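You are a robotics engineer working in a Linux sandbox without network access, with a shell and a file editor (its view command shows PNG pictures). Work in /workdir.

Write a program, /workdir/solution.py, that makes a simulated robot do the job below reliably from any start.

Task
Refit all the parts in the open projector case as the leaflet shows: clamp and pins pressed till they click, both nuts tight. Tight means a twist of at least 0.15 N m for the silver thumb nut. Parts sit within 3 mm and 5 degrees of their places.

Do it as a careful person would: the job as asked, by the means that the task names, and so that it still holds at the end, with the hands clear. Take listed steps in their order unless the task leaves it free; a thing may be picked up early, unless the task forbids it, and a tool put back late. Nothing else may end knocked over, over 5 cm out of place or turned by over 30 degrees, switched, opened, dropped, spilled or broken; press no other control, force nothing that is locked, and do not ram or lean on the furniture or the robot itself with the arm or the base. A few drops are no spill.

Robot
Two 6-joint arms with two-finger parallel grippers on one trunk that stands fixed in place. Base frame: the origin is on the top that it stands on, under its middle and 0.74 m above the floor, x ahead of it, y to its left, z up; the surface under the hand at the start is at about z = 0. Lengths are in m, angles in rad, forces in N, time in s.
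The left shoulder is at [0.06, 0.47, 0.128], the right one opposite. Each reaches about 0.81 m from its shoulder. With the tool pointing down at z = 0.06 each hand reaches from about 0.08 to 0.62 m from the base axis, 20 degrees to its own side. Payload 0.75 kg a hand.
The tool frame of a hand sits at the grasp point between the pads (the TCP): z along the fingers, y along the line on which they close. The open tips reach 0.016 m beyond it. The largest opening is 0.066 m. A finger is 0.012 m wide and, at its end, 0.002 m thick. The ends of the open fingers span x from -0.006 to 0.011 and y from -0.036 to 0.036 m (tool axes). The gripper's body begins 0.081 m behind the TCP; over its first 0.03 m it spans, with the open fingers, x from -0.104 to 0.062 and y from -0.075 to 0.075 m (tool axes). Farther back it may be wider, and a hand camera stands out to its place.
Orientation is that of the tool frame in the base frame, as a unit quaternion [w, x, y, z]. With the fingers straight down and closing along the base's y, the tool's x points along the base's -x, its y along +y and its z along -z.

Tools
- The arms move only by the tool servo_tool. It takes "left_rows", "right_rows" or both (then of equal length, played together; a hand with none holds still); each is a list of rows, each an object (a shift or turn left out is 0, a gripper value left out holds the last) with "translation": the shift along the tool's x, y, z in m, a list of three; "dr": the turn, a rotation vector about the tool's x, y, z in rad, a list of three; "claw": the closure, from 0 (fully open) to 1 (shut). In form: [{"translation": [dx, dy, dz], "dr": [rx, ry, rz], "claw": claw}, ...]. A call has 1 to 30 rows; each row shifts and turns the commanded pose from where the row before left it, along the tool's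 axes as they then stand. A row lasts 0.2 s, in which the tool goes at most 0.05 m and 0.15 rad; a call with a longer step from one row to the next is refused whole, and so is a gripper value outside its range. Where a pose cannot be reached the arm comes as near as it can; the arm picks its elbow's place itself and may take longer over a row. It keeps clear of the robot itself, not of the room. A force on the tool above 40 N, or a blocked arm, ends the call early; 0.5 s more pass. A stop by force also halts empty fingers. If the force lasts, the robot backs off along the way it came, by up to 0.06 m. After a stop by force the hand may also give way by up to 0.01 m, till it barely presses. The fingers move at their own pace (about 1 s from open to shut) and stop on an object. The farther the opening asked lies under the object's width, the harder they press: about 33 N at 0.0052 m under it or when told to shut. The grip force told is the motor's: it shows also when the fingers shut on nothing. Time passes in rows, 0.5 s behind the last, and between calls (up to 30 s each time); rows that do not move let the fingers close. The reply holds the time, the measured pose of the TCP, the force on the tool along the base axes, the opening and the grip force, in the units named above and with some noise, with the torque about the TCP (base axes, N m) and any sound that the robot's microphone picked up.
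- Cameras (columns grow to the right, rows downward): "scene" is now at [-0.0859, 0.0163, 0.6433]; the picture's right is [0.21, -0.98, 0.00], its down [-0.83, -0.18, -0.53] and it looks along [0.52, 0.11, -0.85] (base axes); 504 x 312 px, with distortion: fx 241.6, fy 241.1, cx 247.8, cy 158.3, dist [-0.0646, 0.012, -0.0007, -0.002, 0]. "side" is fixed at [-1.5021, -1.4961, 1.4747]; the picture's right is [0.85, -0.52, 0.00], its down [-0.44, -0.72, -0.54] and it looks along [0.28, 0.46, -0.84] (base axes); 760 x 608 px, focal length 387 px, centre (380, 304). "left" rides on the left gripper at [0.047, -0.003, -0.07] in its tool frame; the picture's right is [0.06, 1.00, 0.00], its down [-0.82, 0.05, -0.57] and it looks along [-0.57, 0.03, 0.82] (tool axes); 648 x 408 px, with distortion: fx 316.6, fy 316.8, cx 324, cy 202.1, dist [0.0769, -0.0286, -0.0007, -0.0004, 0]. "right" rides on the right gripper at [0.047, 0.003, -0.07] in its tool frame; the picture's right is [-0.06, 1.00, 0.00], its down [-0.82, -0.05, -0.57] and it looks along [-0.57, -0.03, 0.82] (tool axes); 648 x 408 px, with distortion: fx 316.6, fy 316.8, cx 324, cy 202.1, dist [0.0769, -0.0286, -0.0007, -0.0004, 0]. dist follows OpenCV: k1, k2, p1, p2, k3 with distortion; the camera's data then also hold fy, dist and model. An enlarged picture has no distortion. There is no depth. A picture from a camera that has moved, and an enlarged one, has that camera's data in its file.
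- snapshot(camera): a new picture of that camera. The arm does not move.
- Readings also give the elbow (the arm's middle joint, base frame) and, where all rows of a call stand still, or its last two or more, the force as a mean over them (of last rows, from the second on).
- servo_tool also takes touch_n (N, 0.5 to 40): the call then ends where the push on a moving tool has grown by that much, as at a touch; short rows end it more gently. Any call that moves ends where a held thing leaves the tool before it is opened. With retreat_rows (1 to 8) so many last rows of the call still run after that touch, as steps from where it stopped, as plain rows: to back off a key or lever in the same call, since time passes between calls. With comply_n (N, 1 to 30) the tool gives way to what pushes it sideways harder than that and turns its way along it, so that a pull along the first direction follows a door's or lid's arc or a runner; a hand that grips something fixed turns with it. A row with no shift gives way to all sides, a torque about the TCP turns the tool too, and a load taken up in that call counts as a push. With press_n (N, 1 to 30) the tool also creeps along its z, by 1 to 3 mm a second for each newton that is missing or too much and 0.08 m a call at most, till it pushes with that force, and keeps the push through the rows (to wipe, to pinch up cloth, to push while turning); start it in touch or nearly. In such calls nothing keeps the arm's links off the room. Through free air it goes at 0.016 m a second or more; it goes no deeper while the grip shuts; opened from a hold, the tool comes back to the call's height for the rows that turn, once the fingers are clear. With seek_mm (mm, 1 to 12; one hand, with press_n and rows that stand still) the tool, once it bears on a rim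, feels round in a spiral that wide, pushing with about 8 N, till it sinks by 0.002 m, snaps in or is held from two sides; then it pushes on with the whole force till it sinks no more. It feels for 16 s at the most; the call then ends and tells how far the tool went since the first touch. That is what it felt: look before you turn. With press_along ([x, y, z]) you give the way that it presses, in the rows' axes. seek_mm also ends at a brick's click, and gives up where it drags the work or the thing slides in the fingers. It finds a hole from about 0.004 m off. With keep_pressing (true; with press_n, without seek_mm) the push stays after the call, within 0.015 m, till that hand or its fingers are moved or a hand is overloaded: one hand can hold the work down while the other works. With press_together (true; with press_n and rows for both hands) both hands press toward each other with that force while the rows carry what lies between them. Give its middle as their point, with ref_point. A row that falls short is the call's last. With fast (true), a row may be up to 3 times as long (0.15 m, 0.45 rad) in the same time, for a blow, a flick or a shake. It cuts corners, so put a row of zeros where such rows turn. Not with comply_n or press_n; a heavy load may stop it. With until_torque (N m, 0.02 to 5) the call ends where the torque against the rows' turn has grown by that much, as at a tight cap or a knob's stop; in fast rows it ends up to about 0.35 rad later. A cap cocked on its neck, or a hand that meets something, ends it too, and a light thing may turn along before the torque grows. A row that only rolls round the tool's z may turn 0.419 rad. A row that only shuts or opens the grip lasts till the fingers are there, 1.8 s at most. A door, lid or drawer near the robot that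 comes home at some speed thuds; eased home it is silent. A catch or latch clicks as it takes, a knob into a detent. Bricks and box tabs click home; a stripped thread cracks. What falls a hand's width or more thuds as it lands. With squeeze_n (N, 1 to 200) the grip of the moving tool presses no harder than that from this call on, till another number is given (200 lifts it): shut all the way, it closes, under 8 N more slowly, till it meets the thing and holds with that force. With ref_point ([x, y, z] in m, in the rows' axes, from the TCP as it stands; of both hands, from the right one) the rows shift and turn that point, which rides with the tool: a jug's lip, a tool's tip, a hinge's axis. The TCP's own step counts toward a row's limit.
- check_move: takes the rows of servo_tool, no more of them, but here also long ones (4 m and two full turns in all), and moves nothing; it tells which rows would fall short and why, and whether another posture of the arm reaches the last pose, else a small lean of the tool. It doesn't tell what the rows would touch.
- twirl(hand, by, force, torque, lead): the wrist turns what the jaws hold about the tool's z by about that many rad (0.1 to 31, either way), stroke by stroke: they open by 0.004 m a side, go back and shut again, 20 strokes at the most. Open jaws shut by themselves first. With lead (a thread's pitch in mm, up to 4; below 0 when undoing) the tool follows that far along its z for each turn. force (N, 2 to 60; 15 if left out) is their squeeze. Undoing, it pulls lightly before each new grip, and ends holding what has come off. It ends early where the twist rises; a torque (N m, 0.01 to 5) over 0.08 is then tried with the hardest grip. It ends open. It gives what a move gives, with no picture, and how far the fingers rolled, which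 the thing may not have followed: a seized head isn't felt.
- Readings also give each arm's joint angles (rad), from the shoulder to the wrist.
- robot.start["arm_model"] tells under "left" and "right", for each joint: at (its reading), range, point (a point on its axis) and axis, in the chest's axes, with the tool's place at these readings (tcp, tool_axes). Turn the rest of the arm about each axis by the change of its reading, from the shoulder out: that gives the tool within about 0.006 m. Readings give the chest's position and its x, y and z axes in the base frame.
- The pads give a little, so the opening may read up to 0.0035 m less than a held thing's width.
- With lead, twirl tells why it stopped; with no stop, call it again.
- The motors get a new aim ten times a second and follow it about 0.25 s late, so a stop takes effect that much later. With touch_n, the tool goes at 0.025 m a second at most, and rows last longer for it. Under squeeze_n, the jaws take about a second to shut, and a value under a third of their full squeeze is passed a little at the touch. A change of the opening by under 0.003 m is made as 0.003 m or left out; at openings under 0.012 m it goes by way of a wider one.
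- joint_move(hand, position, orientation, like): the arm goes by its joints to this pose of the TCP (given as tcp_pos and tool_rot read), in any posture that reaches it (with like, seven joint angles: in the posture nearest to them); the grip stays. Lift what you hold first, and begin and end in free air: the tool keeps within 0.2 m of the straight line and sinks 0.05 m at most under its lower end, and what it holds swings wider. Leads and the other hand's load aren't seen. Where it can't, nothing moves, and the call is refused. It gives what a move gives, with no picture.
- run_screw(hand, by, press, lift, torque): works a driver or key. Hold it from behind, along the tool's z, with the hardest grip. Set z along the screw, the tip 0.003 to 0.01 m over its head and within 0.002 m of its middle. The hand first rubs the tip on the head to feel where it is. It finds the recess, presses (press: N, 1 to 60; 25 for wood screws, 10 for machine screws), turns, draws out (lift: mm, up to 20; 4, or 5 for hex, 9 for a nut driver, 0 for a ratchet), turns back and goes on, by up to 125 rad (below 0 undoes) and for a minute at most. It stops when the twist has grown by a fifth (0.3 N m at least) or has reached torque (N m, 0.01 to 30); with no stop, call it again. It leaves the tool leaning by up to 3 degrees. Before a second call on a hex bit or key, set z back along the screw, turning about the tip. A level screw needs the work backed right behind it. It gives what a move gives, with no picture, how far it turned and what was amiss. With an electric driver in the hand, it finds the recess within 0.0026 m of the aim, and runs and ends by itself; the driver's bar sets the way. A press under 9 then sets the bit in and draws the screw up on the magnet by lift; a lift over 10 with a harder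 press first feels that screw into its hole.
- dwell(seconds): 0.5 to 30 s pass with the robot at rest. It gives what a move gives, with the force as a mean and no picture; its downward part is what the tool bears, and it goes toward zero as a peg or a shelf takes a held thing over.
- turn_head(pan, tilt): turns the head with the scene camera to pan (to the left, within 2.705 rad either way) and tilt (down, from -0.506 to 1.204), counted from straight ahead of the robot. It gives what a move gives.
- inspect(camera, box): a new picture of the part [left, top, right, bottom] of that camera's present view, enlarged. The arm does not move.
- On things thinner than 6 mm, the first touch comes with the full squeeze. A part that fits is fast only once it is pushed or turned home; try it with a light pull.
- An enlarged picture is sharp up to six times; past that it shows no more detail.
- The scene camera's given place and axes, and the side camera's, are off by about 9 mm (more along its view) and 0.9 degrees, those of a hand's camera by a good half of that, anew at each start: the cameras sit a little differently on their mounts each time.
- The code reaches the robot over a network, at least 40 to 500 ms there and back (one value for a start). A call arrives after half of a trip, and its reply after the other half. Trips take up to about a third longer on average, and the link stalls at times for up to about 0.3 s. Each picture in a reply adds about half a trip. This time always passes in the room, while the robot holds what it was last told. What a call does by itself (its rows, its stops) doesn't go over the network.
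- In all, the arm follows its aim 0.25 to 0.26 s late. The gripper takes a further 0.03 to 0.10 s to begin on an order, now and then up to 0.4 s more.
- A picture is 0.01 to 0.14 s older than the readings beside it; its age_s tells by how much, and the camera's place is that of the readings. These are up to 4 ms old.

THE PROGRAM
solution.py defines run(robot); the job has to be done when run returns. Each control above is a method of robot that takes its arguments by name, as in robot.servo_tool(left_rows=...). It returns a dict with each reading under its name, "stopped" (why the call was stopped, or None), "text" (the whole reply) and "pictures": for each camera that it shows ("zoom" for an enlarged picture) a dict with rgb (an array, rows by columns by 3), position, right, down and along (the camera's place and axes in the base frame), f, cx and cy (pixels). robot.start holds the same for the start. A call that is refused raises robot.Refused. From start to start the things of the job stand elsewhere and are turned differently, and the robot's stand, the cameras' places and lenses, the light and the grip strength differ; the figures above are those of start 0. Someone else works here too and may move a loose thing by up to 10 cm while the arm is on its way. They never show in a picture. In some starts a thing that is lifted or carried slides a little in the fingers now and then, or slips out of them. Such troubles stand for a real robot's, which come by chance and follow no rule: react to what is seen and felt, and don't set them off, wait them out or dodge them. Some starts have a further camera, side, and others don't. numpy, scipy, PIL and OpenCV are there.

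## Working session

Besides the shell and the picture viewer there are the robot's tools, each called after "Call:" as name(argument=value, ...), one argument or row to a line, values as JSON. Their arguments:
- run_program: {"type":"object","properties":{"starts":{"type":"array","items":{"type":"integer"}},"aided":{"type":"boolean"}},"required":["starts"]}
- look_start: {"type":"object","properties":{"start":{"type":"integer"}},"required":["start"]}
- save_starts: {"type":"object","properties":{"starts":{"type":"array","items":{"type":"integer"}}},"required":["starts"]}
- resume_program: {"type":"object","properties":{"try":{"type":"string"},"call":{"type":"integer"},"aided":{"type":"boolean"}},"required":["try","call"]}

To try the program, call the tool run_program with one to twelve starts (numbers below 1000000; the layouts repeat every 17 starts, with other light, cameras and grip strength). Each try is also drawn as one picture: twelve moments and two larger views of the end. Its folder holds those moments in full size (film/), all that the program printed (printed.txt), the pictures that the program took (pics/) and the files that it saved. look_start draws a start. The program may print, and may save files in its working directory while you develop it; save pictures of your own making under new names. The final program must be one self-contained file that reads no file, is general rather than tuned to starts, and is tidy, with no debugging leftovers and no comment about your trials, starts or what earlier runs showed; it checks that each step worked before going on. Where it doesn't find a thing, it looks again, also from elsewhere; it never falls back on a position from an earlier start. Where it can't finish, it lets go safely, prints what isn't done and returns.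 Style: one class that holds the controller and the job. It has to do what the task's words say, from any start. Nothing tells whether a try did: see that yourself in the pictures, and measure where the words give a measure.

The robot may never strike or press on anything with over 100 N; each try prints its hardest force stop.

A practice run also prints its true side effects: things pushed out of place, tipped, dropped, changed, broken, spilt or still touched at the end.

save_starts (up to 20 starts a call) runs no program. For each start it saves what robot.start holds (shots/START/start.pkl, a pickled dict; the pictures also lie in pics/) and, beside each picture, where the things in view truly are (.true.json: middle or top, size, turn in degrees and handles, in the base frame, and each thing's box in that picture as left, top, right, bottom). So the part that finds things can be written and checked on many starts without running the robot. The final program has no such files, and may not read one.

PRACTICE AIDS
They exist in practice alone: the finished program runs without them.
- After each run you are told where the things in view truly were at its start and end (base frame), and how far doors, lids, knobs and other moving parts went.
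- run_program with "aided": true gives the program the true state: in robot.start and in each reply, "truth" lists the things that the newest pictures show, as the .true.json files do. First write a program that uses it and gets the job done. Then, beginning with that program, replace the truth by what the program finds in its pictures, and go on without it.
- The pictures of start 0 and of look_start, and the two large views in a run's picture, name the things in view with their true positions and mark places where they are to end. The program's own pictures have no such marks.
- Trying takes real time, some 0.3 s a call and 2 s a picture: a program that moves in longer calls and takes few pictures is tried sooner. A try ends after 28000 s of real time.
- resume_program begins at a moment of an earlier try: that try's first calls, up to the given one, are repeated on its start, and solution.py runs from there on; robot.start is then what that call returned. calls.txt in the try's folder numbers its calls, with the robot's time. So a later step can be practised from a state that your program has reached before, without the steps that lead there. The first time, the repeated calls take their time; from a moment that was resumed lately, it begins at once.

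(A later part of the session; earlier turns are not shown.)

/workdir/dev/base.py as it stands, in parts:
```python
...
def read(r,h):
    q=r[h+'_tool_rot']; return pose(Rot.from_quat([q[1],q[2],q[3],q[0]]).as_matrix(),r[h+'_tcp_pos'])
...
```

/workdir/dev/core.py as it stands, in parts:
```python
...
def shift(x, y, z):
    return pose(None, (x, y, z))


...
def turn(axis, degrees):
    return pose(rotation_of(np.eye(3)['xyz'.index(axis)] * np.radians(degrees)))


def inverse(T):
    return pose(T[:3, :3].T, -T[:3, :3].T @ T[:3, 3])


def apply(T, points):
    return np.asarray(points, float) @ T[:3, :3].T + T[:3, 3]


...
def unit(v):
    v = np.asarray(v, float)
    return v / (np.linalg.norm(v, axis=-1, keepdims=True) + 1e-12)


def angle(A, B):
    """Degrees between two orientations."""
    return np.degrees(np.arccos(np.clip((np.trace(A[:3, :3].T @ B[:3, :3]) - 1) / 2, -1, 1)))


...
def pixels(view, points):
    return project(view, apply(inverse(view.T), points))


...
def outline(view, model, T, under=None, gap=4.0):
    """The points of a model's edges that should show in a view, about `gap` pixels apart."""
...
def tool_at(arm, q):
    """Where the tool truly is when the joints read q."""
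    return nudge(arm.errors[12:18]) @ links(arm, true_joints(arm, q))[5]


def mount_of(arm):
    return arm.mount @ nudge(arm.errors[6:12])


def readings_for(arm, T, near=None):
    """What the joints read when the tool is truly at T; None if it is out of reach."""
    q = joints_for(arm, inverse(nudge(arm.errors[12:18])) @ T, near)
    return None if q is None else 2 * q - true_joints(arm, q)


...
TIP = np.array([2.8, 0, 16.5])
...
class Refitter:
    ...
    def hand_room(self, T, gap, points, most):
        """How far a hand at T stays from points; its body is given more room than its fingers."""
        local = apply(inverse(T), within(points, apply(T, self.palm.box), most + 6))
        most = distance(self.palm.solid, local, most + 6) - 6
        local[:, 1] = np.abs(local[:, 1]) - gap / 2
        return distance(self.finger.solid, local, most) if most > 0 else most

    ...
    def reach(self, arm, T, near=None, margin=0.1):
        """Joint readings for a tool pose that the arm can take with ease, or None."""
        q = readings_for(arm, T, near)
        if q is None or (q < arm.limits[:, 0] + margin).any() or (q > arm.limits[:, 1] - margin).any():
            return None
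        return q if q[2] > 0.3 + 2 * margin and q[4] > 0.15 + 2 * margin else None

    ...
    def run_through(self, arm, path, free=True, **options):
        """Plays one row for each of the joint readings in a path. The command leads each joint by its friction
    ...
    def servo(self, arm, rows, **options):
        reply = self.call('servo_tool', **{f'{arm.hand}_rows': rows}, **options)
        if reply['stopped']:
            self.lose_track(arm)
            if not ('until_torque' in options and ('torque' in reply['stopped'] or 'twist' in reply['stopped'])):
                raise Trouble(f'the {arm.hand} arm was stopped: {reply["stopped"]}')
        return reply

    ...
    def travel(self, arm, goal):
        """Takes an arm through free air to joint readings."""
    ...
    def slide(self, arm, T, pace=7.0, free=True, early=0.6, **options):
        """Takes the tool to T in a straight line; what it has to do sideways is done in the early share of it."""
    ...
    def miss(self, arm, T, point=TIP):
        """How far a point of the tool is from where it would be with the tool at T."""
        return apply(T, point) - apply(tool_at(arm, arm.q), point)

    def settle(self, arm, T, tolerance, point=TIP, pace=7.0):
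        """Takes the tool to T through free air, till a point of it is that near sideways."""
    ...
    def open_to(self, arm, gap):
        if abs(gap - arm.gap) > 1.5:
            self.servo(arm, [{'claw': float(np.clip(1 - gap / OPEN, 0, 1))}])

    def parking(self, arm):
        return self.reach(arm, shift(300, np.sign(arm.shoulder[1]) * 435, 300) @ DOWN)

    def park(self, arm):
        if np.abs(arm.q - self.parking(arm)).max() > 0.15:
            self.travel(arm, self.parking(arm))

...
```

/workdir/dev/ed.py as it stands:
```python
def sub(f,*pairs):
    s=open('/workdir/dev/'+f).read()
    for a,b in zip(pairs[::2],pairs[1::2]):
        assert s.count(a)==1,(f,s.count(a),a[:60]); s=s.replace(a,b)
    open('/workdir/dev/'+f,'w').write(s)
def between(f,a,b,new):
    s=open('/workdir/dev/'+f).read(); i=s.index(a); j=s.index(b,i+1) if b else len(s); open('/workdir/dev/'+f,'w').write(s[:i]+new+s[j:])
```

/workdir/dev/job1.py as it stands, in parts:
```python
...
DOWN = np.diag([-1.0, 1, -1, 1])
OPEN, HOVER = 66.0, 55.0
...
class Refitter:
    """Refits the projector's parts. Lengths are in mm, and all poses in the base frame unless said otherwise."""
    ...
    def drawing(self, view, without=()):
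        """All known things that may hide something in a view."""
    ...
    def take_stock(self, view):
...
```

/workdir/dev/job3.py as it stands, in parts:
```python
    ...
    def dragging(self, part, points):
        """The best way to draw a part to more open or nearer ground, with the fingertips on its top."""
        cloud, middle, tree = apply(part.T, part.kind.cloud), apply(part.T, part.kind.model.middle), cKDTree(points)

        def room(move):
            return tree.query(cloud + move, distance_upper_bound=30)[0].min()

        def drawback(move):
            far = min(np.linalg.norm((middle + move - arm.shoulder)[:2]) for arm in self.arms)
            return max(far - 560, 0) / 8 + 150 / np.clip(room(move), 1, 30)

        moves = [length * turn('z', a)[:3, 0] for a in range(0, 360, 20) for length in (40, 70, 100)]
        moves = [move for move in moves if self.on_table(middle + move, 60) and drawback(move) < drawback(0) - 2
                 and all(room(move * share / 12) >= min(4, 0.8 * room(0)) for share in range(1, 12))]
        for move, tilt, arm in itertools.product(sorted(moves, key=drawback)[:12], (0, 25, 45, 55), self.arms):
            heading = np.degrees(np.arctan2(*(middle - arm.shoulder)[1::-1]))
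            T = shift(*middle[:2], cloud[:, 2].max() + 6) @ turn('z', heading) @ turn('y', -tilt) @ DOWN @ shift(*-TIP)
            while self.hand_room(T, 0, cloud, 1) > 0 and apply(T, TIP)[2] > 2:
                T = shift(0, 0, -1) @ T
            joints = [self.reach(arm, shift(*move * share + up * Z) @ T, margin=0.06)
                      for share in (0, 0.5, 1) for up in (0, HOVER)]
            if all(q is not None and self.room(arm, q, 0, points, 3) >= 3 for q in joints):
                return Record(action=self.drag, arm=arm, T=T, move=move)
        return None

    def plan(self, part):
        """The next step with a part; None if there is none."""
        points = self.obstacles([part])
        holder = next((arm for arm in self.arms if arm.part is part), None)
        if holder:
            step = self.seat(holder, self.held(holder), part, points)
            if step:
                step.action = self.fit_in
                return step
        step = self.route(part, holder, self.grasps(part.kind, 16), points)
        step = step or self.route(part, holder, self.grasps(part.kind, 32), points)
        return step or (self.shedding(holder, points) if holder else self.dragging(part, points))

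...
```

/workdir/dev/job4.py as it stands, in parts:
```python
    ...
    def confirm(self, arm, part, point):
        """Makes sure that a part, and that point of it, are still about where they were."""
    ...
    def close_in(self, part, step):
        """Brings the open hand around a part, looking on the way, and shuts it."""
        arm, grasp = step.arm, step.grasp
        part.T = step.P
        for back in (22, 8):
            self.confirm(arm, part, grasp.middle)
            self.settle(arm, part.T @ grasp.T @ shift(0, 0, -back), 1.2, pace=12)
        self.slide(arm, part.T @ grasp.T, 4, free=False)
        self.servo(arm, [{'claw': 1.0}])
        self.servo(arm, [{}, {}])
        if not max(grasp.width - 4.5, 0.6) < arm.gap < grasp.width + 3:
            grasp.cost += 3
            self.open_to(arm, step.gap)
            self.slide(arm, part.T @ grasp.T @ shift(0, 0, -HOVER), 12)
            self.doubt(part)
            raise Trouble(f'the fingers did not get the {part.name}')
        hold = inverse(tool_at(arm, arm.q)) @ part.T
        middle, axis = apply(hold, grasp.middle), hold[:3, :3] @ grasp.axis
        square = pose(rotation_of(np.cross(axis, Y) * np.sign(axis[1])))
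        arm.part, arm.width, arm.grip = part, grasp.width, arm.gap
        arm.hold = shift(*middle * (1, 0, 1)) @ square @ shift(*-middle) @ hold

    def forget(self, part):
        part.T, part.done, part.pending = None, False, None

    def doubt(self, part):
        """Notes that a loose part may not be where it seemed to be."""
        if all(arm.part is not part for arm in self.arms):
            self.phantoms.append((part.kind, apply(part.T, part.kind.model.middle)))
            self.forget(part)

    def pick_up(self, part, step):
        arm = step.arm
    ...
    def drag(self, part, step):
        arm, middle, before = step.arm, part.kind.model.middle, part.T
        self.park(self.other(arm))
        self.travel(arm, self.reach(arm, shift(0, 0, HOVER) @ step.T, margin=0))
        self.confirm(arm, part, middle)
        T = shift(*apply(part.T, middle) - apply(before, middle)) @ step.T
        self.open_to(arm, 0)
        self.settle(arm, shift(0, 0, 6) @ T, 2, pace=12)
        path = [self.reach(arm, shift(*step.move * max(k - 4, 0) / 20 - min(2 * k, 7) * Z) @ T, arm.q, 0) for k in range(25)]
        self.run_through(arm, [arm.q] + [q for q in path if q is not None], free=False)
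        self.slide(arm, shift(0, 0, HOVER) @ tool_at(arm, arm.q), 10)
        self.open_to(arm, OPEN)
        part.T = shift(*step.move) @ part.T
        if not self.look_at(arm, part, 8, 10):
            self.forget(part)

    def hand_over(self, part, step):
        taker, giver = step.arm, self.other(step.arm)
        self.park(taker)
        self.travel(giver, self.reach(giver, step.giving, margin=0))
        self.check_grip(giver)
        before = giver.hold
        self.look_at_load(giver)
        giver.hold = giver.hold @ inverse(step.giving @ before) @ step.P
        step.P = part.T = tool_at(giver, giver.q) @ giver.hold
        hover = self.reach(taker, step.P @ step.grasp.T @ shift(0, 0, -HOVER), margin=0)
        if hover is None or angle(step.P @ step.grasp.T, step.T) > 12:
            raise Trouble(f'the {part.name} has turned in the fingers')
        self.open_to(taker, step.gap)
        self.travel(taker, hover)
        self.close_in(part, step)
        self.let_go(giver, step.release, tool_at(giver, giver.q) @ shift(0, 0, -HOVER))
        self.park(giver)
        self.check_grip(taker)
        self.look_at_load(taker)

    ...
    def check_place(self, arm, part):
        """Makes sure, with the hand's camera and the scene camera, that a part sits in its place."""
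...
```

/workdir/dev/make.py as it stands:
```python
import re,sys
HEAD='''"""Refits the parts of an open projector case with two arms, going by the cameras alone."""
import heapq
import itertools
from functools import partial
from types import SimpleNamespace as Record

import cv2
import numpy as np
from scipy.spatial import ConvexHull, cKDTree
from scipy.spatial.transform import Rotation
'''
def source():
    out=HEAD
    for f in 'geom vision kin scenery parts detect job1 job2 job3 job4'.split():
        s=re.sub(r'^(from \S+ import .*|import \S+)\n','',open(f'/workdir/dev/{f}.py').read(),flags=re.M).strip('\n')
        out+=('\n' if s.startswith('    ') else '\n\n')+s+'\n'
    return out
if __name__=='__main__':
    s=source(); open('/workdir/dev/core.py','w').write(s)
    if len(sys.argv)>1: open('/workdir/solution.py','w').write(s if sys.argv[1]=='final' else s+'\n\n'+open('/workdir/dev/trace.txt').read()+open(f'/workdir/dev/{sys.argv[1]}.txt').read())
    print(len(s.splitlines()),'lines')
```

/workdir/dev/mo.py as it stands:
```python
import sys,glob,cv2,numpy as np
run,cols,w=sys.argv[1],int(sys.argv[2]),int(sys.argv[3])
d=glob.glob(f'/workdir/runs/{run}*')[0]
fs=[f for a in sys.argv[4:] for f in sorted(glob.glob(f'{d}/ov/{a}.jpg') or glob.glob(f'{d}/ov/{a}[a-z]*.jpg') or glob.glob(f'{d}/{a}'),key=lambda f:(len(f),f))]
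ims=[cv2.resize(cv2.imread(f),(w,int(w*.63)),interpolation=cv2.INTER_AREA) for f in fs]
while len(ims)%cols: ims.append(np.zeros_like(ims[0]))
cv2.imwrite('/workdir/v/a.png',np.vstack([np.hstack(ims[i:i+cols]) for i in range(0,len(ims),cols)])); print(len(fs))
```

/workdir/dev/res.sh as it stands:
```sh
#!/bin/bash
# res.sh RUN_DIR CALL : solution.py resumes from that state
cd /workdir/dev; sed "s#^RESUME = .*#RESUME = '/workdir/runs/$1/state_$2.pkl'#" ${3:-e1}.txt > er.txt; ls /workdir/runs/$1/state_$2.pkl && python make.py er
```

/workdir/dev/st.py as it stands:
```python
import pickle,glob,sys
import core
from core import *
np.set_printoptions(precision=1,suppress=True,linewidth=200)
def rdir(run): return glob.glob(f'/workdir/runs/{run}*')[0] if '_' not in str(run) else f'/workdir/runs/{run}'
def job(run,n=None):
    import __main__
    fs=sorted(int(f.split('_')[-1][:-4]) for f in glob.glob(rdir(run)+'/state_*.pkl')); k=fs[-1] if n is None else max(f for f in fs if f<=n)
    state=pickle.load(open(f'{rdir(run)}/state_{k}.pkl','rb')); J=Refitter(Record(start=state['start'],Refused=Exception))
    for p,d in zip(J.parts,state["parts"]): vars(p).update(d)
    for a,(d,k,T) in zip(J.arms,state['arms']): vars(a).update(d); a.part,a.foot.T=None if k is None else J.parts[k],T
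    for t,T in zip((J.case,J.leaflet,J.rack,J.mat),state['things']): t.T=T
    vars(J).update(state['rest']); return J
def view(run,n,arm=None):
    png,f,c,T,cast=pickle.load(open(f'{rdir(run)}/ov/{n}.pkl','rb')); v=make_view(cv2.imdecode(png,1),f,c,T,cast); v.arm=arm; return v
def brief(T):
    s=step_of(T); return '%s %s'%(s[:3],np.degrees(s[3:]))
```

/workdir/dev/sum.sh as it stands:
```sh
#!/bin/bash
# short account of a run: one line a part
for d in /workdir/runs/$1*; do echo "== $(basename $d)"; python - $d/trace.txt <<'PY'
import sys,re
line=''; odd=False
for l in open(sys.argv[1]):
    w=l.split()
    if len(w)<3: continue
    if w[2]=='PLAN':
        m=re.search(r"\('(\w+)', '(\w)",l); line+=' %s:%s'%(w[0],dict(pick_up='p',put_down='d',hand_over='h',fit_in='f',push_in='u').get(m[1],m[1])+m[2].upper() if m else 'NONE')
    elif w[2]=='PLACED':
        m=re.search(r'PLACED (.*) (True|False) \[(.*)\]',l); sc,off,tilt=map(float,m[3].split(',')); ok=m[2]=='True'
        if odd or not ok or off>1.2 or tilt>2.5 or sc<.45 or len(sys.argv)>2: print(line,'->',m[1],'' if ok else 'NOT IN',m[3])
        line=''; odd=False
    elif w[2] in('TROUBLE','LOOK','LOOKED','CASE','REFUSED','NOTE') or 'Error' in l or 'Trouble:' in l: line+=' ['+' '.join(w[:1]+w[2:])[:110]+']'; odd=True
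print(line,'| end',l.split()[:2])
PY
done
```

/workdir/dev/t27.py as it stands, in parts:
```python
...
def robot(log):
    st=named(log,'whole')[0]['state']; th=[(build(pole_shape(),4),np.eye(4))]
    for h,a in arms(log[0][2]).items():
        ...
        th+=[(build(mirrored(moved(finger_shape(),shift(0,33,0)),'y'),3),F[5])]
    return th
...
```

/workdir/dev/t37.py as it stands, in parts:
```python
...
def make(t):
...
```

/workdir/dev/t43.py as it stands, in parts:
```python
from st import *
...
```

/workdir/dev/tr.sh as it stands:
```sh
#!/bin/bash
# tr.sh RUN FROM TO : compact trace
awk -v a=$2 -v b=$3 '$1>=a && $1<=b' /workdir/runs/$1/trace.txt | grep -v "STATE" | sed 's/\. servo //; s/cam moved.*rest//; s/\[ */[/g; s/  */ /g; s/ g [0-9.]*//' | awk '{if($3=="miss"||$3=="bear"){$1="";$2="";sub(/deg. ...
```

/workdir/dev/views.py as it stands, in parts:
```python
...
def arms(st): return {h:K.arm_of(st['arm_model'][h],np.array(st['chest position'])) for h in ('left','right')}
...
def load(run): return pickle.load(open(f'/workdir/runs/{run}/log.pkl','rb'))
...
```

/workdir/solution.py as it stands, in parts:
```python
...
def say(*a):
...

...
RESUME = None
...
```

```bash
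cd /workdir/dev; export OMP_NUM_THREADS=1 OPENBLAS_NUM_THREADS=1; cat > t44.py <<'E'
from st import *
J=job('020_start15',1051); a=J.arms[1]
p=[p for p in J.parts if not p.done][0]; m=apply(p.T,p.kind.model.middle); out=unit((m-a.shoulder)*(1,1,0))
print(np.degrees(np.arccos(abs(p.T[:3,2]@out))))
for r in (700,720,740,755,770):
  for z in (3,20):
    line=f'{r} z{z}'
    for tilt in (40,45,50,55,60):
        T=shift(*(a.shoulder*(1,1,0)+out*r+z*Z))@turn('z',np.degrees(np.arctan2(out[1],out[0])))@turn('y',-tilt)@DOWN@shift(*-TIP)
        qs=[readings_for(a,x) for x in (T,T@shift(0,0,-55),shift(0,0,55)@T)]
        line+=f' |{tilt}: '+('-' if any(q is None for q in qs) else 'q2 %.2f %.2f q4 %.2f %.2f %.2f r%.0f'%(qs[0][2],qs[2][2],qs[0][4],qs[1][4],qs[2][4],J.room(a,qs[0],20,np.array([[0,0,900.]]),30)))
    print(line)
E
python t44.py
```

```text
58.54854070352826
700 z3 |40: q2 0.88 0.81 q4 0.60 0.55 0.73 r2 |45: q2 1.02 0.97 q4 0.42 0.37 0.54 r1 |50: q2 1.12 1.09 q4 0.26 0.20 0.37 r1 |55: q2 1.21 1.19 q4 0.10 0.03 0.21 r1 |60: q2 1.27 1.26 q4 0.05 0.13 0.06 r-4
700 z20 |40: q2 0.87 0.78 q4 0.63 0.59 0.77 r19 |45: q2 1.01 0.94 q4 0.46 0.41 0.58 r18 |50: q2 1.12 1.07 q4 0.29 0.24 0.41 r18 |55: q2 1.20 1.17 q4 0.13 0.07 0.25 r18 |60: q2 1.27 1.25 q4 0.02 0.09 0.09 r13
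720 z3 |40: q2 0.65 0.54 q4 0.71 0.62 0.86 r2 |45: q2 0.83 0.77 q4 0.51 0.43 0.64 r1 |50: q2 0.96 0.92 q4 0.34 0.26 0.45 r1 |55: q2 1.06 1.04 q4 0.17 0.08 0.28 r1 |60: q2 1.14 1.13 q4 0.02 0.08 0.12 r-4
720 z20 |40: q2 0.63 0.48 q4 0.75 0.67 0.92 r19 |45: q2 0.82 0.74 q4 0.55 0.47 0.68 r18 |50: q2 0.95 0.90 q4 0.37 0.29 0.49 r18 |55: q2 1.06 1.02 q4 0.20 0.12 0.32 r18 |60: q2 1.14 1.12 q4 0.05 0.04 0.16 r13
740 z3 |40: - |45: q2 0.57 0.46 q4 0.64 0.51 0.79 r1 |50: q2 0.76 0.71 q4 0.44 0.32 0.56 r1 |55: q2 0.88 0.86 q4 0.26 0.14 0.37 r1 |60: q2 0.98 0.97 q4 0.10 0.02 0.20 r-4
740 z20 |40: - |45: q2 0.55 0.38 q4 0.68 0.55 0.86 r18 |50: q2 0.75 0.68 q4 0.47 0.36 0.60 r18 |55: q2 0.88 0.84 q4 0.29 0.18 0.41 r18 |60: q2 0.98 0.95 q4 0.13 0.01 0.24 r13
755 z3 |40: - |45: - |50: q2 0.54 0.45 q4 0.55 0.38 0.68 r1 |55: q2 0.72 0.68 q4 0.34 0.20 0.46 r1 |60: q2 0.84 0.82 q4 0.17 0.02 0.27 r-4
755 z20 |40: - |45: - |50: q2 0.52 0.38 q4 0.58 0.42 0.75 r18 |55: q2 0.72 0.66 q4 0.37 0.23 0.50 r18 |60: q2 0.84 0.81 q4 0.20 0.06 0.31 r13
770 z3 |40: - |45: - |50: - |55: q2 0.47 0.40 q4 0.47 0.25 0.60 r1 |60: q2 0.65 0.64 q4 0.26 0.08 0.37 r-4
770 z20 |40: - |45: - |50: - |55: q2 0.46 0.33 q4 0.50 0.29 0.66 r18 |60: q2 0.66 0.61 q4 0.29 0.11 0.40 r13
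```

```bash
cd /workdir/dev; export OMP_NUM_THREADS=1 OPENBLAS_NUM_THREADS=1; cat > p2.py <<'E'
from ed import *
between('job3.py',"        for move, tilt, arm in itertools.product(sorted(moves","    def plan(",'''        for move, tilt, arm in itertools.product(sorted(moves, key=drawback)[:12], (0, 25, 40, 45, 49, 52, 55), self.arms):
            facing = turn('z', np.degrees(np.arctan2(*(middle - arm.shoulder)[1::-1])))
            tip, rise = np.r_[middle[:2], cloud[:, 2].max() + 6], min(tilt, -0.13 * move @ facing[:3, 0])
            stroke = [shift(*move * share) @ facing @ turn('y', rise * share - tilt) @ DOWN @ shift(*-TIP)
                      for share in np.linspace(0, 1, 21)]
            while self.hand_room(shift(*tip) @ stroke[0], 0, cloud, 1) > 0 and tip[2] > 2:
                tip[2] -= 1
            joints = [self.reach(arm, shift(*tip + up * Z) @ T, margin=0.06) for T in stroke[::10] for up in (0, 35)]
            if all(q is not None and self.room(arm, q, 0, points, 3) >= 3 for q in joints):
                stroke = [shift(*tip) @ T for T in stroke]
                return Record(action=self.drag, arm=arm, T=stroke[0], stroke=stroke, move=move)
        return None

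''')
between('job4.py',"        self.travel(arm, self.reach(arm, shift(0, 0, HOVER) @ step.T, margin=0))\n        self.confirm","        self.open_to(arm, OPEN)\n        part.T = shift",'''        self.open_to(arm, 40)
        self.travel(arm, self.reach(arm, shift(0, 0, 35) @ step.T, margin=0))
        self.confirm(arm, part, middle)
        off = apply(part.T, middle) - apply(before, middle)
        self.open_to(arm, 0)
        self.settle(arm, shift(*off + 6 * Z) @ step.T, 2, pace=12)
        path = [self.reach(arm, shift(*off - min(2 * k, 7) * Z) @ T, arm.q, 0)
                for k, T in enumerate([step.T] * 5 + step.stroke)]
        self.run_through(arm, [arm.q] + [q for q in path if q is not None], free=False)
        self.slide(arm, shift(0, 0, 35) @ tool_at(arm, arm.q), 10)
''')
sub('job4.py',"        self.open_to(arm, OPEN)\n        part.T = shift","        self.open_to(arm, 40)\n        part.T = shift")
E
python p2.py && python make.py && python t43.py; ./res.sh 020_start15 1051
```

```text
2356 lines
second pin ('drag', 'right', np.float64(-0.766044443118978), 0) 6.218914270401001
lens barrel  740:###### 760:###### 775:...... 11.8
fan          740:###### 760:###### 775:...... 5.3
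power board  740:###### 760:###### 775:...... 11.7
first speake 740:###### 760:###### 775:...... 4.8
main board   740:###### 760:###### 775:...... 8.2
first pin    740:###### 760:###### 775:...... 3.2
cover        740:###### 760:###### 775:...... 9.0
/workdir/runs/020_start15/state_1051.pkl
2356 lines
```

```bash
cd /workdir/dev; python - <<'E'
s=open('trace.txt').read()
s=s.replace("        state = pickle.load(open(resume, 'rb'))\n","""        states = [pickle.load(open(r, 'rb')) for r in resume.split()]
        state = min(states, key=lambda s: sum(np.abs(np.array(robot.start[d['hand'] + '_joint angles'])[d['used']] - d['q']).sum() for d, _, _ in s['arms']))
""")
open('trace.txt','w').write(s)
E
cat > res.sh <<'E'
#!/bin/bash
# res.sh RUN_DIR:CALL ... : solution.py resumes from whichever of these states fits (E=e2 picks another main)
cd /workdir/dev; L=""; for a in "$@"; do f=/workdir/runs/${a%:*}/state_${a#*:}.pkl; ls $f >/dev/null || exit 1; L="$L $f"; done
sed "s#^RESUME = .*#RESUME = '$L'#" ${E:-e1}.txt > er.txt; python make.py er
E
./res.sh 020_start15:1051 020_start12:453 020_start14:794 020_start16:1168
```

```text
2356 lines
```

Call:
resume_program(
  try="020_start15",
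  call=1051,
  aided=true,
)

```text
start 15: the program ran to its end; ended at 2385 s after 488 calls; force stops 0; side effects: none; picture: runs/021_start15/film.png
truly, at the start (base frame, m): open projector case middle [0.362, 0.178, 0.038], turned -90.0 degrees; blue fresnel lens middle [0.282, 0.438, 0.034], turned -90.0 degrees; red heat glass middle [0.281, 0.526, 0.034], turned -90.0 degrees; green picture panel middle [0.282, 0.394, 0.034], turned -90.0 degrees; yellow fresnel lens middle [0.282, 0.482, 0.034], turned -90.0 degrees; orange folding mirror middle [0.368, 0.439, 0.034], turned -90.0 degrees; white air filter middle [0.367, 0.527, 0.033], turned -90.0 degrees; cooling fan middle [0.196, 0.14, 0.025], turned 4.0 degrees; brown power board middle [0.424, 0.506, 0.014], turned 169.0 degrees; finned lamp block middle [0.509, 0.553, 0.025], turned 161.0 degrees; light funnel middle [0.466, 0.398, 0.024], turned 28.0 degrees; lens barrel middle [0.609, -0.122, 0.024], turned 96.0 degrees; optics cover middle [0.462, -0.063, 0.01], turned -81.0 degrees; green main board middle [0.415, -0.222, 0.009], turned -45.0 degrees; round speaker middle [0.5, -0.339, 0.012], turned 175.0 degrees; round speaker middle [0.199, -0.293, 0.012], turned 131.0 degrees
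truly, at the end (base frame, m): open projector case middle [0.362, 0.178, 0.038], turned -90.0 degrees; blue fresnel lens middle [0.417, 0.223, 0.034], turned -90.0 degrees; red heat glass middle [0.416, 0.199, 0.034], turned -90.0 degrees; green picture panel middle [0.417, 0.175, 0.034], turned -90.0 degrees; yellow fresnel lens middle [0.417, 0.151, 0.034], turned -90.0 degrees; orange folding mirror middle [0.417, 0.078, 0.034], turned -45.0 degrees; white air filter middle [0.344, 0.323, 0.033], turned -90.0 degrees; cooling fan middle [0.344, 0.29, 0.033], turned 90.0 degrees; brown power board middle [0.267, 0.183, 0.034], turned -180.0 degrees; finned lamp block middle [0.417, 0.311, 0.033], turned -90.0 degrees; light funnel middle [0.417, 0.265, 0.032], turned -90.0 degrees; lens barrel middle [0.29, 0.079, 0.035], turned -90.0 degrees; optics cover middle [0.418, 0.187, 0.07], turned -90.0 degrees; green main board middle [0.316, 0.183, 0.037], turned 90.0 degrees; round speaker middle [0.277, 0.256, 0.02], turned -92.0 degrees; round speaker middle [0.278, 0.309, 0.02], turned 126.0 degrees
All parts are fitted.
```

```bash
cd /workdir/dev; ls /workdir/runs | tail -4; ./sum.sh 021; ./tr.sh 021_start15 1051 1072 140; cat > tw.sh <<'E'
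#!/bin/bash
# twists while tightening
for d in /workdir/runs/$1*; do echo $d; awk '/squeeze_n.: 15/{n++} /squeeze_n.: 200/ && /gap 2[2-5]/ && n>0 {f=1;printf "\n[%d] ",n} f{ if($0~/servo/){ m="-"; if(match($0,/Mz [-0-9.]*/)) m=substr($0,RSTART+3,RLENGTH-3); match($0,/gap [0-9.]*/); g=substr($0,RSTART+4,RLENGTH-4)+0; if(g>28||g<15) f=0; else {printf "%s ", m; lg=g}; if(!f) printf "gap %s",lg}}' $d/trace.txt; echo; done
E
chmod +x tw.sh; ./tw.sh 021
```

```text
020_start15
020_start16
021_start15
fake
== 021_start15
 1052:dragR [1062 LOOK ROUND, missing ['second pin']] [1080 LOOKED ROUND, missing []] 1081:pR [1095 TROUBLE the fingers did not get the second pin] [1097 LOOK ROUND, missing ['second pin']] [1116 LOOKED ROUND, missing []] 1117:pR 1129:dR 1138:pR 1151:hL 1173:fL -> second pin  1, 0, 0
 | end ['1539', '2385']

1052  PLAN second pin ('drag', 'right', 'cost 0.0', 'tilt 40', 'gap', 0) 7s
1053  l 14 [304.4 432.7 304.6] F [0.3 0. -3.6] gap 20.6
1054  r 1 [306.6 -437.8 307.1] F [-0.7 0.2 -1.4] gap 40.1
1055  r 21 [676.6 -104.9 54.3] F [-11.3 -7.4 -0.1] gap 40.1
1056  look second pin True 0.62 [1.5 -2.5 3.8] [-3.4 -0.8 -0.3]
1057  r 1 [677. -104.7 54.2] F [-7.6 -5.8 -0.1] gap 0.0
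1058  r 4 [680. -102.6 35. ] F [-0.7 -1. 3. ] gap 0.0 |  miss [0.1 1.2 1.4] 
1059  r 27 [587.5 -134.7 21.7] F [8.8 5.1 -3.5] gap 0.0
1060  r 6 [585.3 -136. 51.4] F [1. 0.9 -4.5] gap 0.0 |  miss [2.4 1.2 5.4] 
1061  r 1 [585.9 -136.1 53.5] F [3.3 2.5 -3.9] gap 40.1
1062  look second pin False 0.00 [0. 0. 0.] [0. 0. 0.]
1062  LOOK ROUND, missing ['second pin']
1063  r 19 [303.8 -437.1 304.3] F [3.9 0. 3.8] gap 40.1

/workdir/runs/021_start15

[8] - 0.18 0.16 0.21 0.31 0.24 0.29 0.29 gap 23.8
[8] - 0.18 0.29 0.26 0.31 0.33 gap 23.8
[16] - 0.12 0.15 0.18 0.23 0.20 0.20 0.22 0.23 0.25 0.22 0.22 0.19 0.15 0.16 - 0.12 0.12 0.16 0.21 0.25 0.28 0.29 0.30 gap 23.3
[16] - 0.14 0.30 0.33 gap 23.5
```

```bash
cd /workdir/dev; ./tr.sh 021_start15 1081 1095 140; ./tr.sh 021_start15 1117 1128 140; ls /workdir/runs/021_start15/ov/*.jpg | head -12; python mo.py 021_start15 3 420 1056look 1062look 108?look 112?look
```

```text
1081  PLAN second pin ('pick_up', 'right', 'cost 10.1', 'tilt 40', 'gap', 40.0) 16s
1082  r 30 [632.7 -114.9 49.8] F [-7.6 -4.9 1.1] gap 40.1
1083  r 2 [633.6 -113. 46.5] F [-7.5 -7. 0.6] gap 40.1
1084  look second pin True 0.52 [0. 0.1 1.1] [0.4 -0.5 0.1]
1085  r 5 [652.7 -100.5 33.5] F [-9.8 -8.1 1.6] gap 40.1 |  miss [-0.5 -1.4 0.7] 
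1086  r 1 [651.4 -102.6 25.3] F [13. 9.6 -2.9] Mz -0.12 gap 40.1 |  miss [0.8 0.7 8.2] 
1087  r 3 [652.5 -103. 32.5] F [1.7 1.2 -2.9] gap 40.1 |  miss [-0.4 1. 1.6] 
1088  look second pin True 0.50 [-0.3 -0.2 0.3] [0. -0. 0.]
1089  r 4 [660.5 -100.1 30. ] F [-10.6 -7.9 0.6] gap 40.1 |  miss [-0.1 0.1 -6.8] 
1090  r 3 [660.6 -100.2 24. ] F [-2.7 -0.8 2. ] gap 40.1 |  miss [-0.1 0.2 -0.7] 
1091  r 3 [666.2 -97.3 21.9] F [-10.2 -7.7 1.4] Mz 0.14 gap 40.1 |  miss [-0.7 -1.8 -4.7] 
1092  r 1 [666.2 -97.2 21.8] F [-0.4 -0.4 3.2] gap 13.9
1093  r 2 [666.2 -97.2 21.8] F [-1.5 -0.2 3.4] gap 13.9
1094  r 1 [666. -97.5 21.6] F [-9.8 -6.8 2.2] Mz 0.15 gap 39.8
1095  r 7 [629.4 -106.2 56.7] F [10.9 9.1 -1.2] Mz -0.11 gap 39.8 |  miss [1.6 0.2 2.7] 
1095  TROUBLE the fingers did not get the second pin


1117  PLAN second pin ('pick_up', 'right', 'cost 10.7', 'tilt 47', 'gap', 40.0) 16s
1118  r 21 [628.3 -106.7 46. ] F [-5.2 -3.8 0.4] Mz -0.11 gap 39.8
1119  look second pin True 0.49 [-1. 0.7 1. ] [2. 0.1 -0.4]
1120  r 5 [654. -104.5 32.6] F [-8.7 -6. 1.7] Mz 0.13 gap 39.8 |  miss [0.5 0.5 0.9] 
1121  look second pin True 0.45 [-0.1 0.1 0.2] [-0.3 -0.6 0.1]
1122  r 4 [664.2 -101.3 23.2] F [-9. -6.3 2.3] Mz 0.11 gap 39.8 |  miss [0.5 0.1 0.9] 
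1123  r 3 [671.3 -99.2 19.1] F [-9.2 -7. 1.1] gap 39.8 |  miss [-0.8 -0.8 -0.4] 
1124  r 1 [671.8 -98.6 19.6] F [-7.9 -6.4 1.5] Mz 0.11 gap 23.8
1125  r 2 [671.9 -98.6 19.6] F [-6.4 -5.5 1.6] Mz 0.11 gap 23.8
1126  r 7 [673.1 -99.3 68.5] F [2.6 1.5 -4.4] gap 23.8 |  miss [-1.1 0.5 6.3] 
1128  load 0.55 [-0. -0.1 0.2] [-0. -0. 0.]

/workdir/runs/021_start15/ov/1056look.jpg
/workdir/runs/021_start15/ov/1062look.jpg
/workdir/runs/021_start15/ov/1084look.jpg
/workdir/runs/021_start15/ov/1088look.jpg
/workdir/runs/021_start15/ov/1119look.jpg
/workdir/runs/021_start15/ov/1121look.jpg
/workdir/runs/021_start15/ov/1128load0.jpg
/workdir/runs/021_start15/ov/1128load1.jpg
/workdir/runs/021_start15/ov/1132load0.jpg
/workdir/runs/021_start15/ov/1132load1.jpg
/workdir/runs/021_start15/ov/1137look.jpg
/workdir/runs/021_start15/ov/1141look.jpg
5
```

View /workdir/v/a.png

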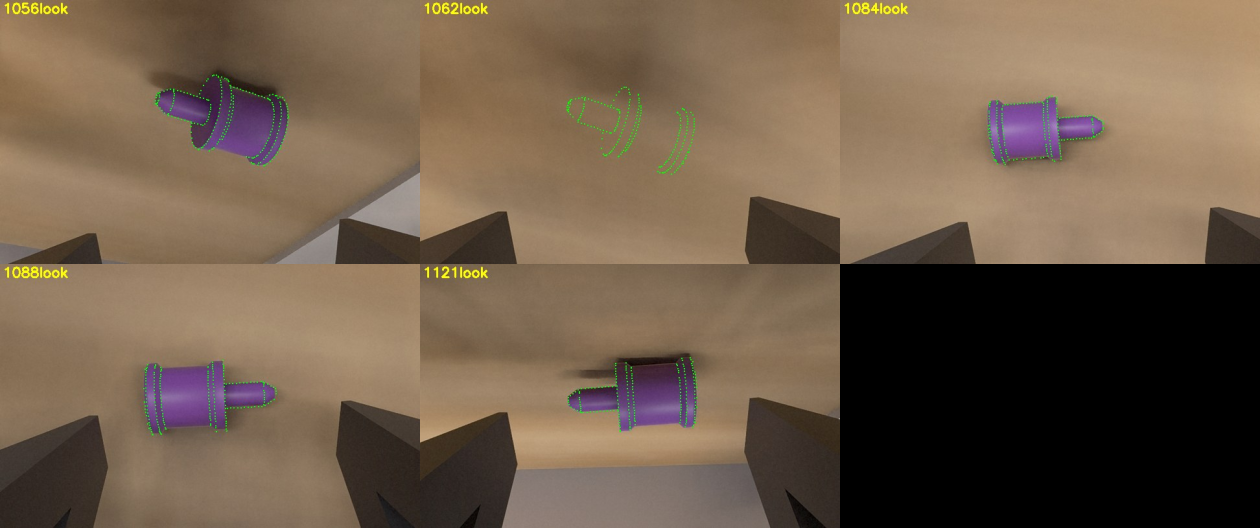

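```bash
cd /workdir/dev; export OMP_NUM_THREADS=1 OPENBLAS_NUM_THREADS=1; python - <<'E'
from ed import *
sub('job4.py',"""        self.slide(arm, part.T @ grasp.T, 4, free=False)
        self.servo(arm, [{'claw': 1.0}])
""","""        self.slide(arm, part.T @ grasp.T, 4, free=False)
        short = self.miss(arm, part.T @ grasp.T)[2]
        if abs(short) > 2:
            self.slide(arm, shift(0, 0, 0.8 * short) @ part.T @ grasp.T, 4, free=False)
        self.servo(arm, [{'claw': 1.0}])
""")
E
cat > e2.txt <<'E'
RESUME = None


def main(job):
    arm = job.arms[1]
    for k in (6, 17, 14, 12):
        part = job.parts[k]
        cloud, middle = apply(part.T, part.kind.cloud), apply(part.T, part.kind.model.middle)
        facing = turn('z', np.degrees(np.arctan2(*(middle - arm.shoulder)[1::-1])))
        move, tilt = -50 * facing[:3, 0], 45 if k == 6 else 35
        tip, rise = np.r_[middle[:2], cloud[:, 2].max() + 6], 6
        stroke = [shift(*move * share) @ facing @ turn('y', rise * share - tilt) @ DOWN @ shift(*-TIP) for share in np.linspace(0, 1, 21)]
        while job.hand_room(shift(*tip) @ stroke[0], 0, cloud, 1) > 0 and tip[2] > 2:
            tip[2] -= 1
        stroke = [shift(*tip) @ T for T in stroke]
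        say('DRAG', part.name, move)
        try:
            job.drag(part, Record(arm=arm, T=stroke[0], stroke=stroke, move=move))
        except Exception as e:
            say('TROUBLE', repr(e))
    job.park(arm)
E
ls /workdir/runs/020_start15/state_* | sed 's/.*state_//; s/.pkl//' | sort -n | head -2
```

```text
74
89
```

```bash
cd /workdir/dev; E=e2 ./res.sh 020_start15:74
```

```text
2359 lines
```

Call:
resume_program(
  try="020_start15",
  call=74,
  aided=true,
)

```text
start 15: the program ran to its end; ended at 255 s after 36 calls; force stops 0; side effects: none; picture: runs/022_start15/film.png
truly, at the start (base frame, m): open projector case middle [0.362, 0.178, 0.038], turned -90.0 degrees; blue fresnel lens middle [0.282, 0.438, 0.034], turned -90.0 degrees; red heat glass middle [0.281, 0.526, 0.034], turned -90.0 degrees; green picture panel middle [0.282, 0.394, 0.034], turned -90.0 degrees; yellow fresnel lens middle [0.282, 0.482, 0.034], turned -90.0 degrees; orange folding mirror middle [0.368, 0.439, 0.034], turned -90.0 degrees; white air filter middle [0.367, 0.527, 0.033], turned -90.0 degrees; cooling fan middle [0.196, 0.14, 0.025], turned 4.0 degrees; brown power board middle [0.424, 0.506, 0.014], turned 169.0 degrees; finned lamp block middle [0.509, 0.553, 0.025], turned 161.0 degrees; light funnel middle [0.466, 0.398, 0.024], turned 28.0 degrees; lens barrel middle [0.609, -0.122, 0.024], turned 96.0 degrees; optics cover middle [0.462, -0.063, 0.01], turned -81.0 degrees; green main board middle [0.415, -0.222, 0.009], turned -45.0 degrees; round speaker middle [0.5, -0.339, 0.012], turned 175.0 degrees; round speaker middle [0.199, -0.293, 0.012], turned 131.0 degrees
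truly, at the end (base frame, m): open projector case middle [0.362, 0.178, 0.038], turned -90.0 degrees; blue fresnel lens middle [0.282, 0.438, 0.034], turned -90.0 degrees; red heat glass middle [0.281, 0.526, 0.034], turned -90.0 degrees; green picture panel middle [0.282, 0.394, 0.034], turned -90.0 degrees; yellow fresnel lens middle [0.282, 0.482, 0.034], turned -90.0 degrees; orange folding mirror middle [0.368, 0.439, 0.034], turned -90.0 degrees; white air filter middle [0.367, 0.527, 0.033], turned -90.0 degrees; cooling fan middle [0.196, 0.14, 0.025], turned 4.0 degrees; brown power board middle [0.424, 0.506, 0.014], turned 169.0 degrees; finned lamp block middle [0.509, 0.553, 0.025], turned 161.0 degrees; light funnel middle [0.466, 0.398, 0.024], turned 28.0 degrees; lens barrel middle [0.574, -0.139, 0.024], turned 94.0 degrees; optics cover middle [0.439, -0.088, 0.01], turned -81.0 degrees; green main board middle [0.383, -0.246, 0.009], turned -45.0 degrees; round speaker middle [0.5, -0.339, 0.012], turned 175.0 degrees; round speaker middle [0.205, -0.283, 0.012], turned 132.0 degrees
```

```bash
cd /workdir/dev; ./tr.sh 022_start15 0 200 130 | grep -v " l [0-9]"
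```

```text
74  DRAG lens barrel [-42.1 -27. -0. ]
76  r 1 [305.3 -438.7 301.3] F [1.4 -0.4 0.7] gap 40.1
77  r 19 [603.9 -123. 85.6] F [-3.3 -1.8 1.6] gap 40.1
78  look lens barrel True 0.48 [4.3 1.1 -0.6] [-1.8 0.3 -1.5]
79  r 1 [604.8 -122.7 86.2] F [-1.1 -1.2 2.4] gap 0.0
80  r 4 [601.2 -124.2 67.9] F [0.6 1.3 2.2] gap 0.0 |  miss [1.3 1.4 0.5] 
81  r 27 [564.1 -145.9 67.1] F [7. 4.6 2.9] gap 0.0
82  r 6 [562.6 -146.7 98.5] F [0.9 0. -3.8] gap 0.0 |  miss [1.7 0.6 3.7] 
83  r 1 [563.1 -146.5 101.2] F [4.7 1.7 -2.7] gap 40.1
84  look lens barrel True 0.50 [11.5 -5.4 1.4] [-0.1 -1.3 -1.8]
84  DRAG cover [-34.6 -36.1 -0. ]
85  r 12 [456.5 -64.9 73.6] F [0.3 0.2 2.7] gap 40.1
86  look cover True 0.47 [0.1 -0.3 -0.1] [-0.1 0.2 -0.1]
87  r 1 [456.2 -65. 72.9] F [0.3 0.7 2.6] gap 0.0
88  r 5 [455. -65.4 42.6] F [0.4 0.7 2.9] gap 0.0 |  miss [0.6 -0.2 -0.9] 
89  r 27 [422.1 -100.8 29.9] F [4.8 4.9 -2.9] gap 0.0
90  r 6 [420.7 -101.1 64. ] F [0.8 0.2 -3.2] gap 0.0 |  miss [1.5 0.2 1. ] 
91  r 1 [420.6 -100.9 64.7] F [1.2 0.5 -2.9] gap 40.1
92  look cover True 0.34 [3. 2. 8.2] [-3. 2.6 -3.2]
92  DRAG main board [-40.5 -29.3 -0. ]
93  r 10 [408.1 -224.7 73.8] F [4.8 4.2 -1.7] gap 40.1
94  look main board True 0.68 [-0.2 -1.1 0.2] [-0.4 -0.1 -0.2]
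95  r 1 [408.3 -225.6 74.1] F [3.7 3.4 -2. ] gap 0.0
96  r 6 [407.7 -223.8 38.7] F [1.4 1.1 2.8] Mz 0.11 gap 0.0 |  miss [0.6 0.1 2.6] 
97  r 17 [373.4 -248.6 36.6] F [3. 2.7 2. ] gap 0.0
98  r 6 [374. -249.8 74.1] F [1.3 1.3 -3.8] gap 0.0 |  miss [-0.5 1. -2.4] 
99  r 1 [374.1 -250.3 74.4] F [-1.1 -0.3 -3.9] gap 40.1
100  look main board True 0.48 [-2.1 -10. -1.8] [-6.7 0.2 -0.8]
100  DRAG first speaker [-30.3 -39.8 -0. ]
101  r 11 [198.2 -300.6 69.3] F [3.3 3. -0.3] gap 40.1
102  look first speaker True 0.34 [2.1 7.7 3.4] [-1.3 -2.2 11.6]
103  r 1 [197.9 -300.7 68.9] F [1.7 2.3 1.5] gap 0.0
104  r 5 [200.4 -291.7 42. ] F [-1.6 -2.4 12.2] gap 0.0 |  miss [-2.5 -1.1 -0.5] 
105  r 2 [197.7 -294. 42.7] F [2.3 3.7 -2.3] gap 0.0 |  miss [0.4 1.2 -0.7] 
106  r 16 [197. -294.5 41.7] F [-2.3 -3.5 23.9] gap 0.0
107  r 7 [216.4 -269.8 82.3] F [0.7 -0.1 -4.9] gap 0.0 |  miss [-19.8 -25.6 -6. ] 
108  r 1 [216.4 -269.7 82.4] F [0. 0.5 -0.2] gap 40.1
109  look first speaker False 0.00 [0. 0. 0.] [0. 0. 0.]
110  r 15 [265.5 -439.7 309.8] F [-3.5 -0.5 -4.3] gap 40.1
```

```bash
cd /workdir/dev; export OMP_NUM_THREADS=1 OPENBLAS_NUM_THREADS=1; python - <<'E'
from ed import *
between('job4.py',"        self.open_to(arm, 40)\n        part.T = shift","    def hand_over(","        self.forget(part)\n\n")
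sub('job3.py',"stroke=stroke, move=move)","stroke=stroke)")
E
python make.py; cat > t45.py <<'E'
from st import *
import sys,time,os
def one(run):
    n=min(int(f.split('/')[-1][:-4]) for f in glob.glob(rdir(run)+'/ov/*.pkl')); v=view(run,n)
    J0=job(run,min(int(f.split('_')[-1][:-4]) for f in glob.glob(rdir(run)+'/state_*.pkl')))
    J=Refitter(J0.robot)
    for a in J.arms: a.q=J.parking(a)
    t=time.time(); J.take_stock(v); line=f'{run} {time.time()-t:.0f}s'
    for p in J.parts:
        if p.T is None: line+=f' [{p.name} ?]'; continue
        d=min(np.linalg.norm(apply(p.T,p.kind.model.middle)-apply(o.T,o.kind.model.middle)) for o in J0.parts if o.kind.entry==p.kind.entry and o.T is not None and o.name[-3:]==p.name[-3:])
        if d>4 or p.quality<.45: line+=f' [{p.name} {apply(p.T,p.kind.model.middle).round()} d{d:.0f} q{p.quality:.2f}]'
    print(line,flush=True)
from multiprocessing import Pool
Pool(2).map(one,[f'020_start{s}' for s in range(11,17)],1)
E
python t45.py
```

```text
2356 lines
020_start12 26s
020_start11 27s
020_start13 6s [funnel ?] [lamp block ?] [blue lens ?] [red glass ?] [green panel ?] [yellow lens ?] [lens barrel ?] [mirror ?] [clamp ?] [fan ?] [filter ?] [power board ?] [first speaker ?] [second speaker ?] [main board ?] [first pin ?] [second pin ?] [cover ?] [first nut ?] [second nut ?]
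020_start14 28s [fan [176. 349.  25.] d457 q0.53]
020_start15 32s [funnel [457. 400.  24.] d4 q0.60] [lamp block [498. 553.  25.] d0 q0.41] [second pin ?]
020_start16 26s
```

```bash
cd /workdir/dev; export OMP_NUM_THREADS=1 OPENBLAS_NUM_THREADS=1; cat > t46.py <<'E'
from st import *
import re
def one(run):
    out=run
    for l in open(rdir(run)+'/trace.txt'):
        m=re.match(r'(\d+) \d+ PLACED (.*) (True|False) \[',l)
        if not m: continue
        n=int(m[1]); J=job(run,n); p=[p for p in J.parts if p.name==m[2]][0]
        if p.kind.fixing: continue
        a=[a for a in J.arms if a.part is p][0]; a.part=None
        vs=[view(run,n-1,a),view(run,n)]; a.q=readings_for(a,vs[0].T@inverse(mount_of(a)),None); a.gap=40
        T0=np.array(vs[0].T); J.sight_case=lambda v:None; J.scene_view=lambda *x:vs[1]
        def hv(*x): vs[0].T=T0; return vs[0]
        J.hand_view=hv
        S=min(p.kind.symmetries,key=lambda S:angle(J.case.T@p.place@S,p.T)); res=''
        for D in (np.eye(4),shift(4,0,0),shift(0,4,0),shift(0,0,-4)):
            p.T=D@J.case.T@p.place@S; p.done=True; r=J.check_place(a,p); res+='+' if p.done else '-'
        if res!='+---': out+=f' {p.name[:6]}{res}'
    print(out,flush=True)
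from multiprocessing import Pool
Pool(2).map(one,[f'020_start{s}' for s in range(11,17)],1)
E
timeout 550 python t46.py
```

```text
020_start12 funnel++-- lamp b++-- blue l+--+ red gl+--+ green +--+ yellow+-++ lens b+--+ mirror+--+
020_start11 lamp b++-- blue l+--+ red gl++-+ green ++-+ yellow+--+ lens b+--+ mirror+--+ fan++-+ filter++-+ power +--+ first +-+-
020_start13 lamp b+++- blue l+--+ green +--+ yellow+--+ lens b+--+ fan++-+ filter+-+- power ++-- main b+-+- cover++--
020_start14 funnel++-- lamp b+++- blue l+--+ green +--+ yellow++-+ lens b+--+ lens b+-++ lens b+--+ lens b+--+ lens b+--+ lens b+--+ lens b+--+ mirror+--+
020_start15 funnel++-- lamp b+++- blue l+--+ red gl+--+ green +--+ yellow+--+ mirror+--+ fan++-- power +--+ main b++--
020_start16 lamp b++-- blue l++-+ green +--+ yellow+--+ mirror+--+ fan++-- power +--+ cover+-+-
```

```bash
cd /workdir/dev; export OMP_NUM_THREADS=1 OPENBLAS_NUM_THREADS=1; python -c "
import json
for t in json.load(open('../shots/14/pics/000_scene.true.json'))['things']:
    if 'fan' in t['name']: print(t)"; cat > t47.py <<'E'
from st import *
def first(run):
    n=min(int(f.split('/')[-1][:-4]) for f in glob.glob(rdir(run)+'/ov/*.pkl')); return view(run,n)
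J0=job('020_start14',794); J=Refitter(J0.robot)
for a in J.arms: a.q=J.parking(a)
v=first('020_start14'); J.take_stock(v); p=J.parts[9]; print(apply(p.T,p.kind.model.middle),p.T[:3,:3].round(2).tolist())
im=(255*(v.rgb/255.)**.6).astype(np.uint8)
for u in outline(v,p.kind.model,p.T,J.drawing(v,[p]),gap=4).uv: x,y=np.round(u).astype(int); im[y,x]=(0,255,0)
x,y=pixels(v,[apply(p.T,p.kind.model.middle)])[0].astype(int); a=cv2.resize(im[y-100:y+100,x-130:x+130],None,fx=2,fy=2)
w=first('020_start13'); b=cv2.resize(w.rgb,(646,400),interpolation=cv2.INTER_AREA)
cv2.imwrite('../v/a.png',np.hstack([a,b])[:,:,::-1])
E
python t47.py; grep -m6 "turn_\|LOOK\|PLAN" ../runs/020_start13/trace.txt | cut -c1-100; grep -c turn_head ../runs/020_start13/calls.txt
```

```text
{'name': 'cooling fan', 'centre': [0.194, 0.353, 0.025], 'size': [0.015, 0.05, 0.05], 'yaw': -79.0, 'tilt': 0, 'foot_top_z': [0.0, 0.05], 'box': [125, 170, 142, 197]}
[175.9 349.3  24.9] [[-0.21, -0.98, -0.0], [0.98, -0.21, -0.0], [0.0, -0.0, 1.0]]
5 12   . turn_ r {'pan': 0.2, 'tilt': 0.95} [ 298.  -435.7  301.2] F [4.1 0.5 2.7] gap 65.9 g 0.1
23 32   . turn_ r {'pan': 0.45, 'tilt': 0.9} [ 297.2 -435.9  301.4] F [ 1.8 -0.3  0.8] gap 65.9 g 0.
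41 49   . turn_ r {'pan': -0.1, 'tilt': 0.9} [ 296.9 -436.   301.7] F [1.3 0.8 1.1] gap 65.9 g 0.1
119 238 PLAN funnel ('pick_up', 'left', 'cost 1.3', 'tilt 0', 'gap', 59.0) 1s
133 260 PLAN funnel ('fit_in', 'left', 'cost 1.0', 'tilt 0', 'gap', 51.0) 0s
160 298 PLAN lamp block ('pick_up', 'left', 'cost 1.1', 'tilt 2', 'gap', 66.0) 1s
3
```

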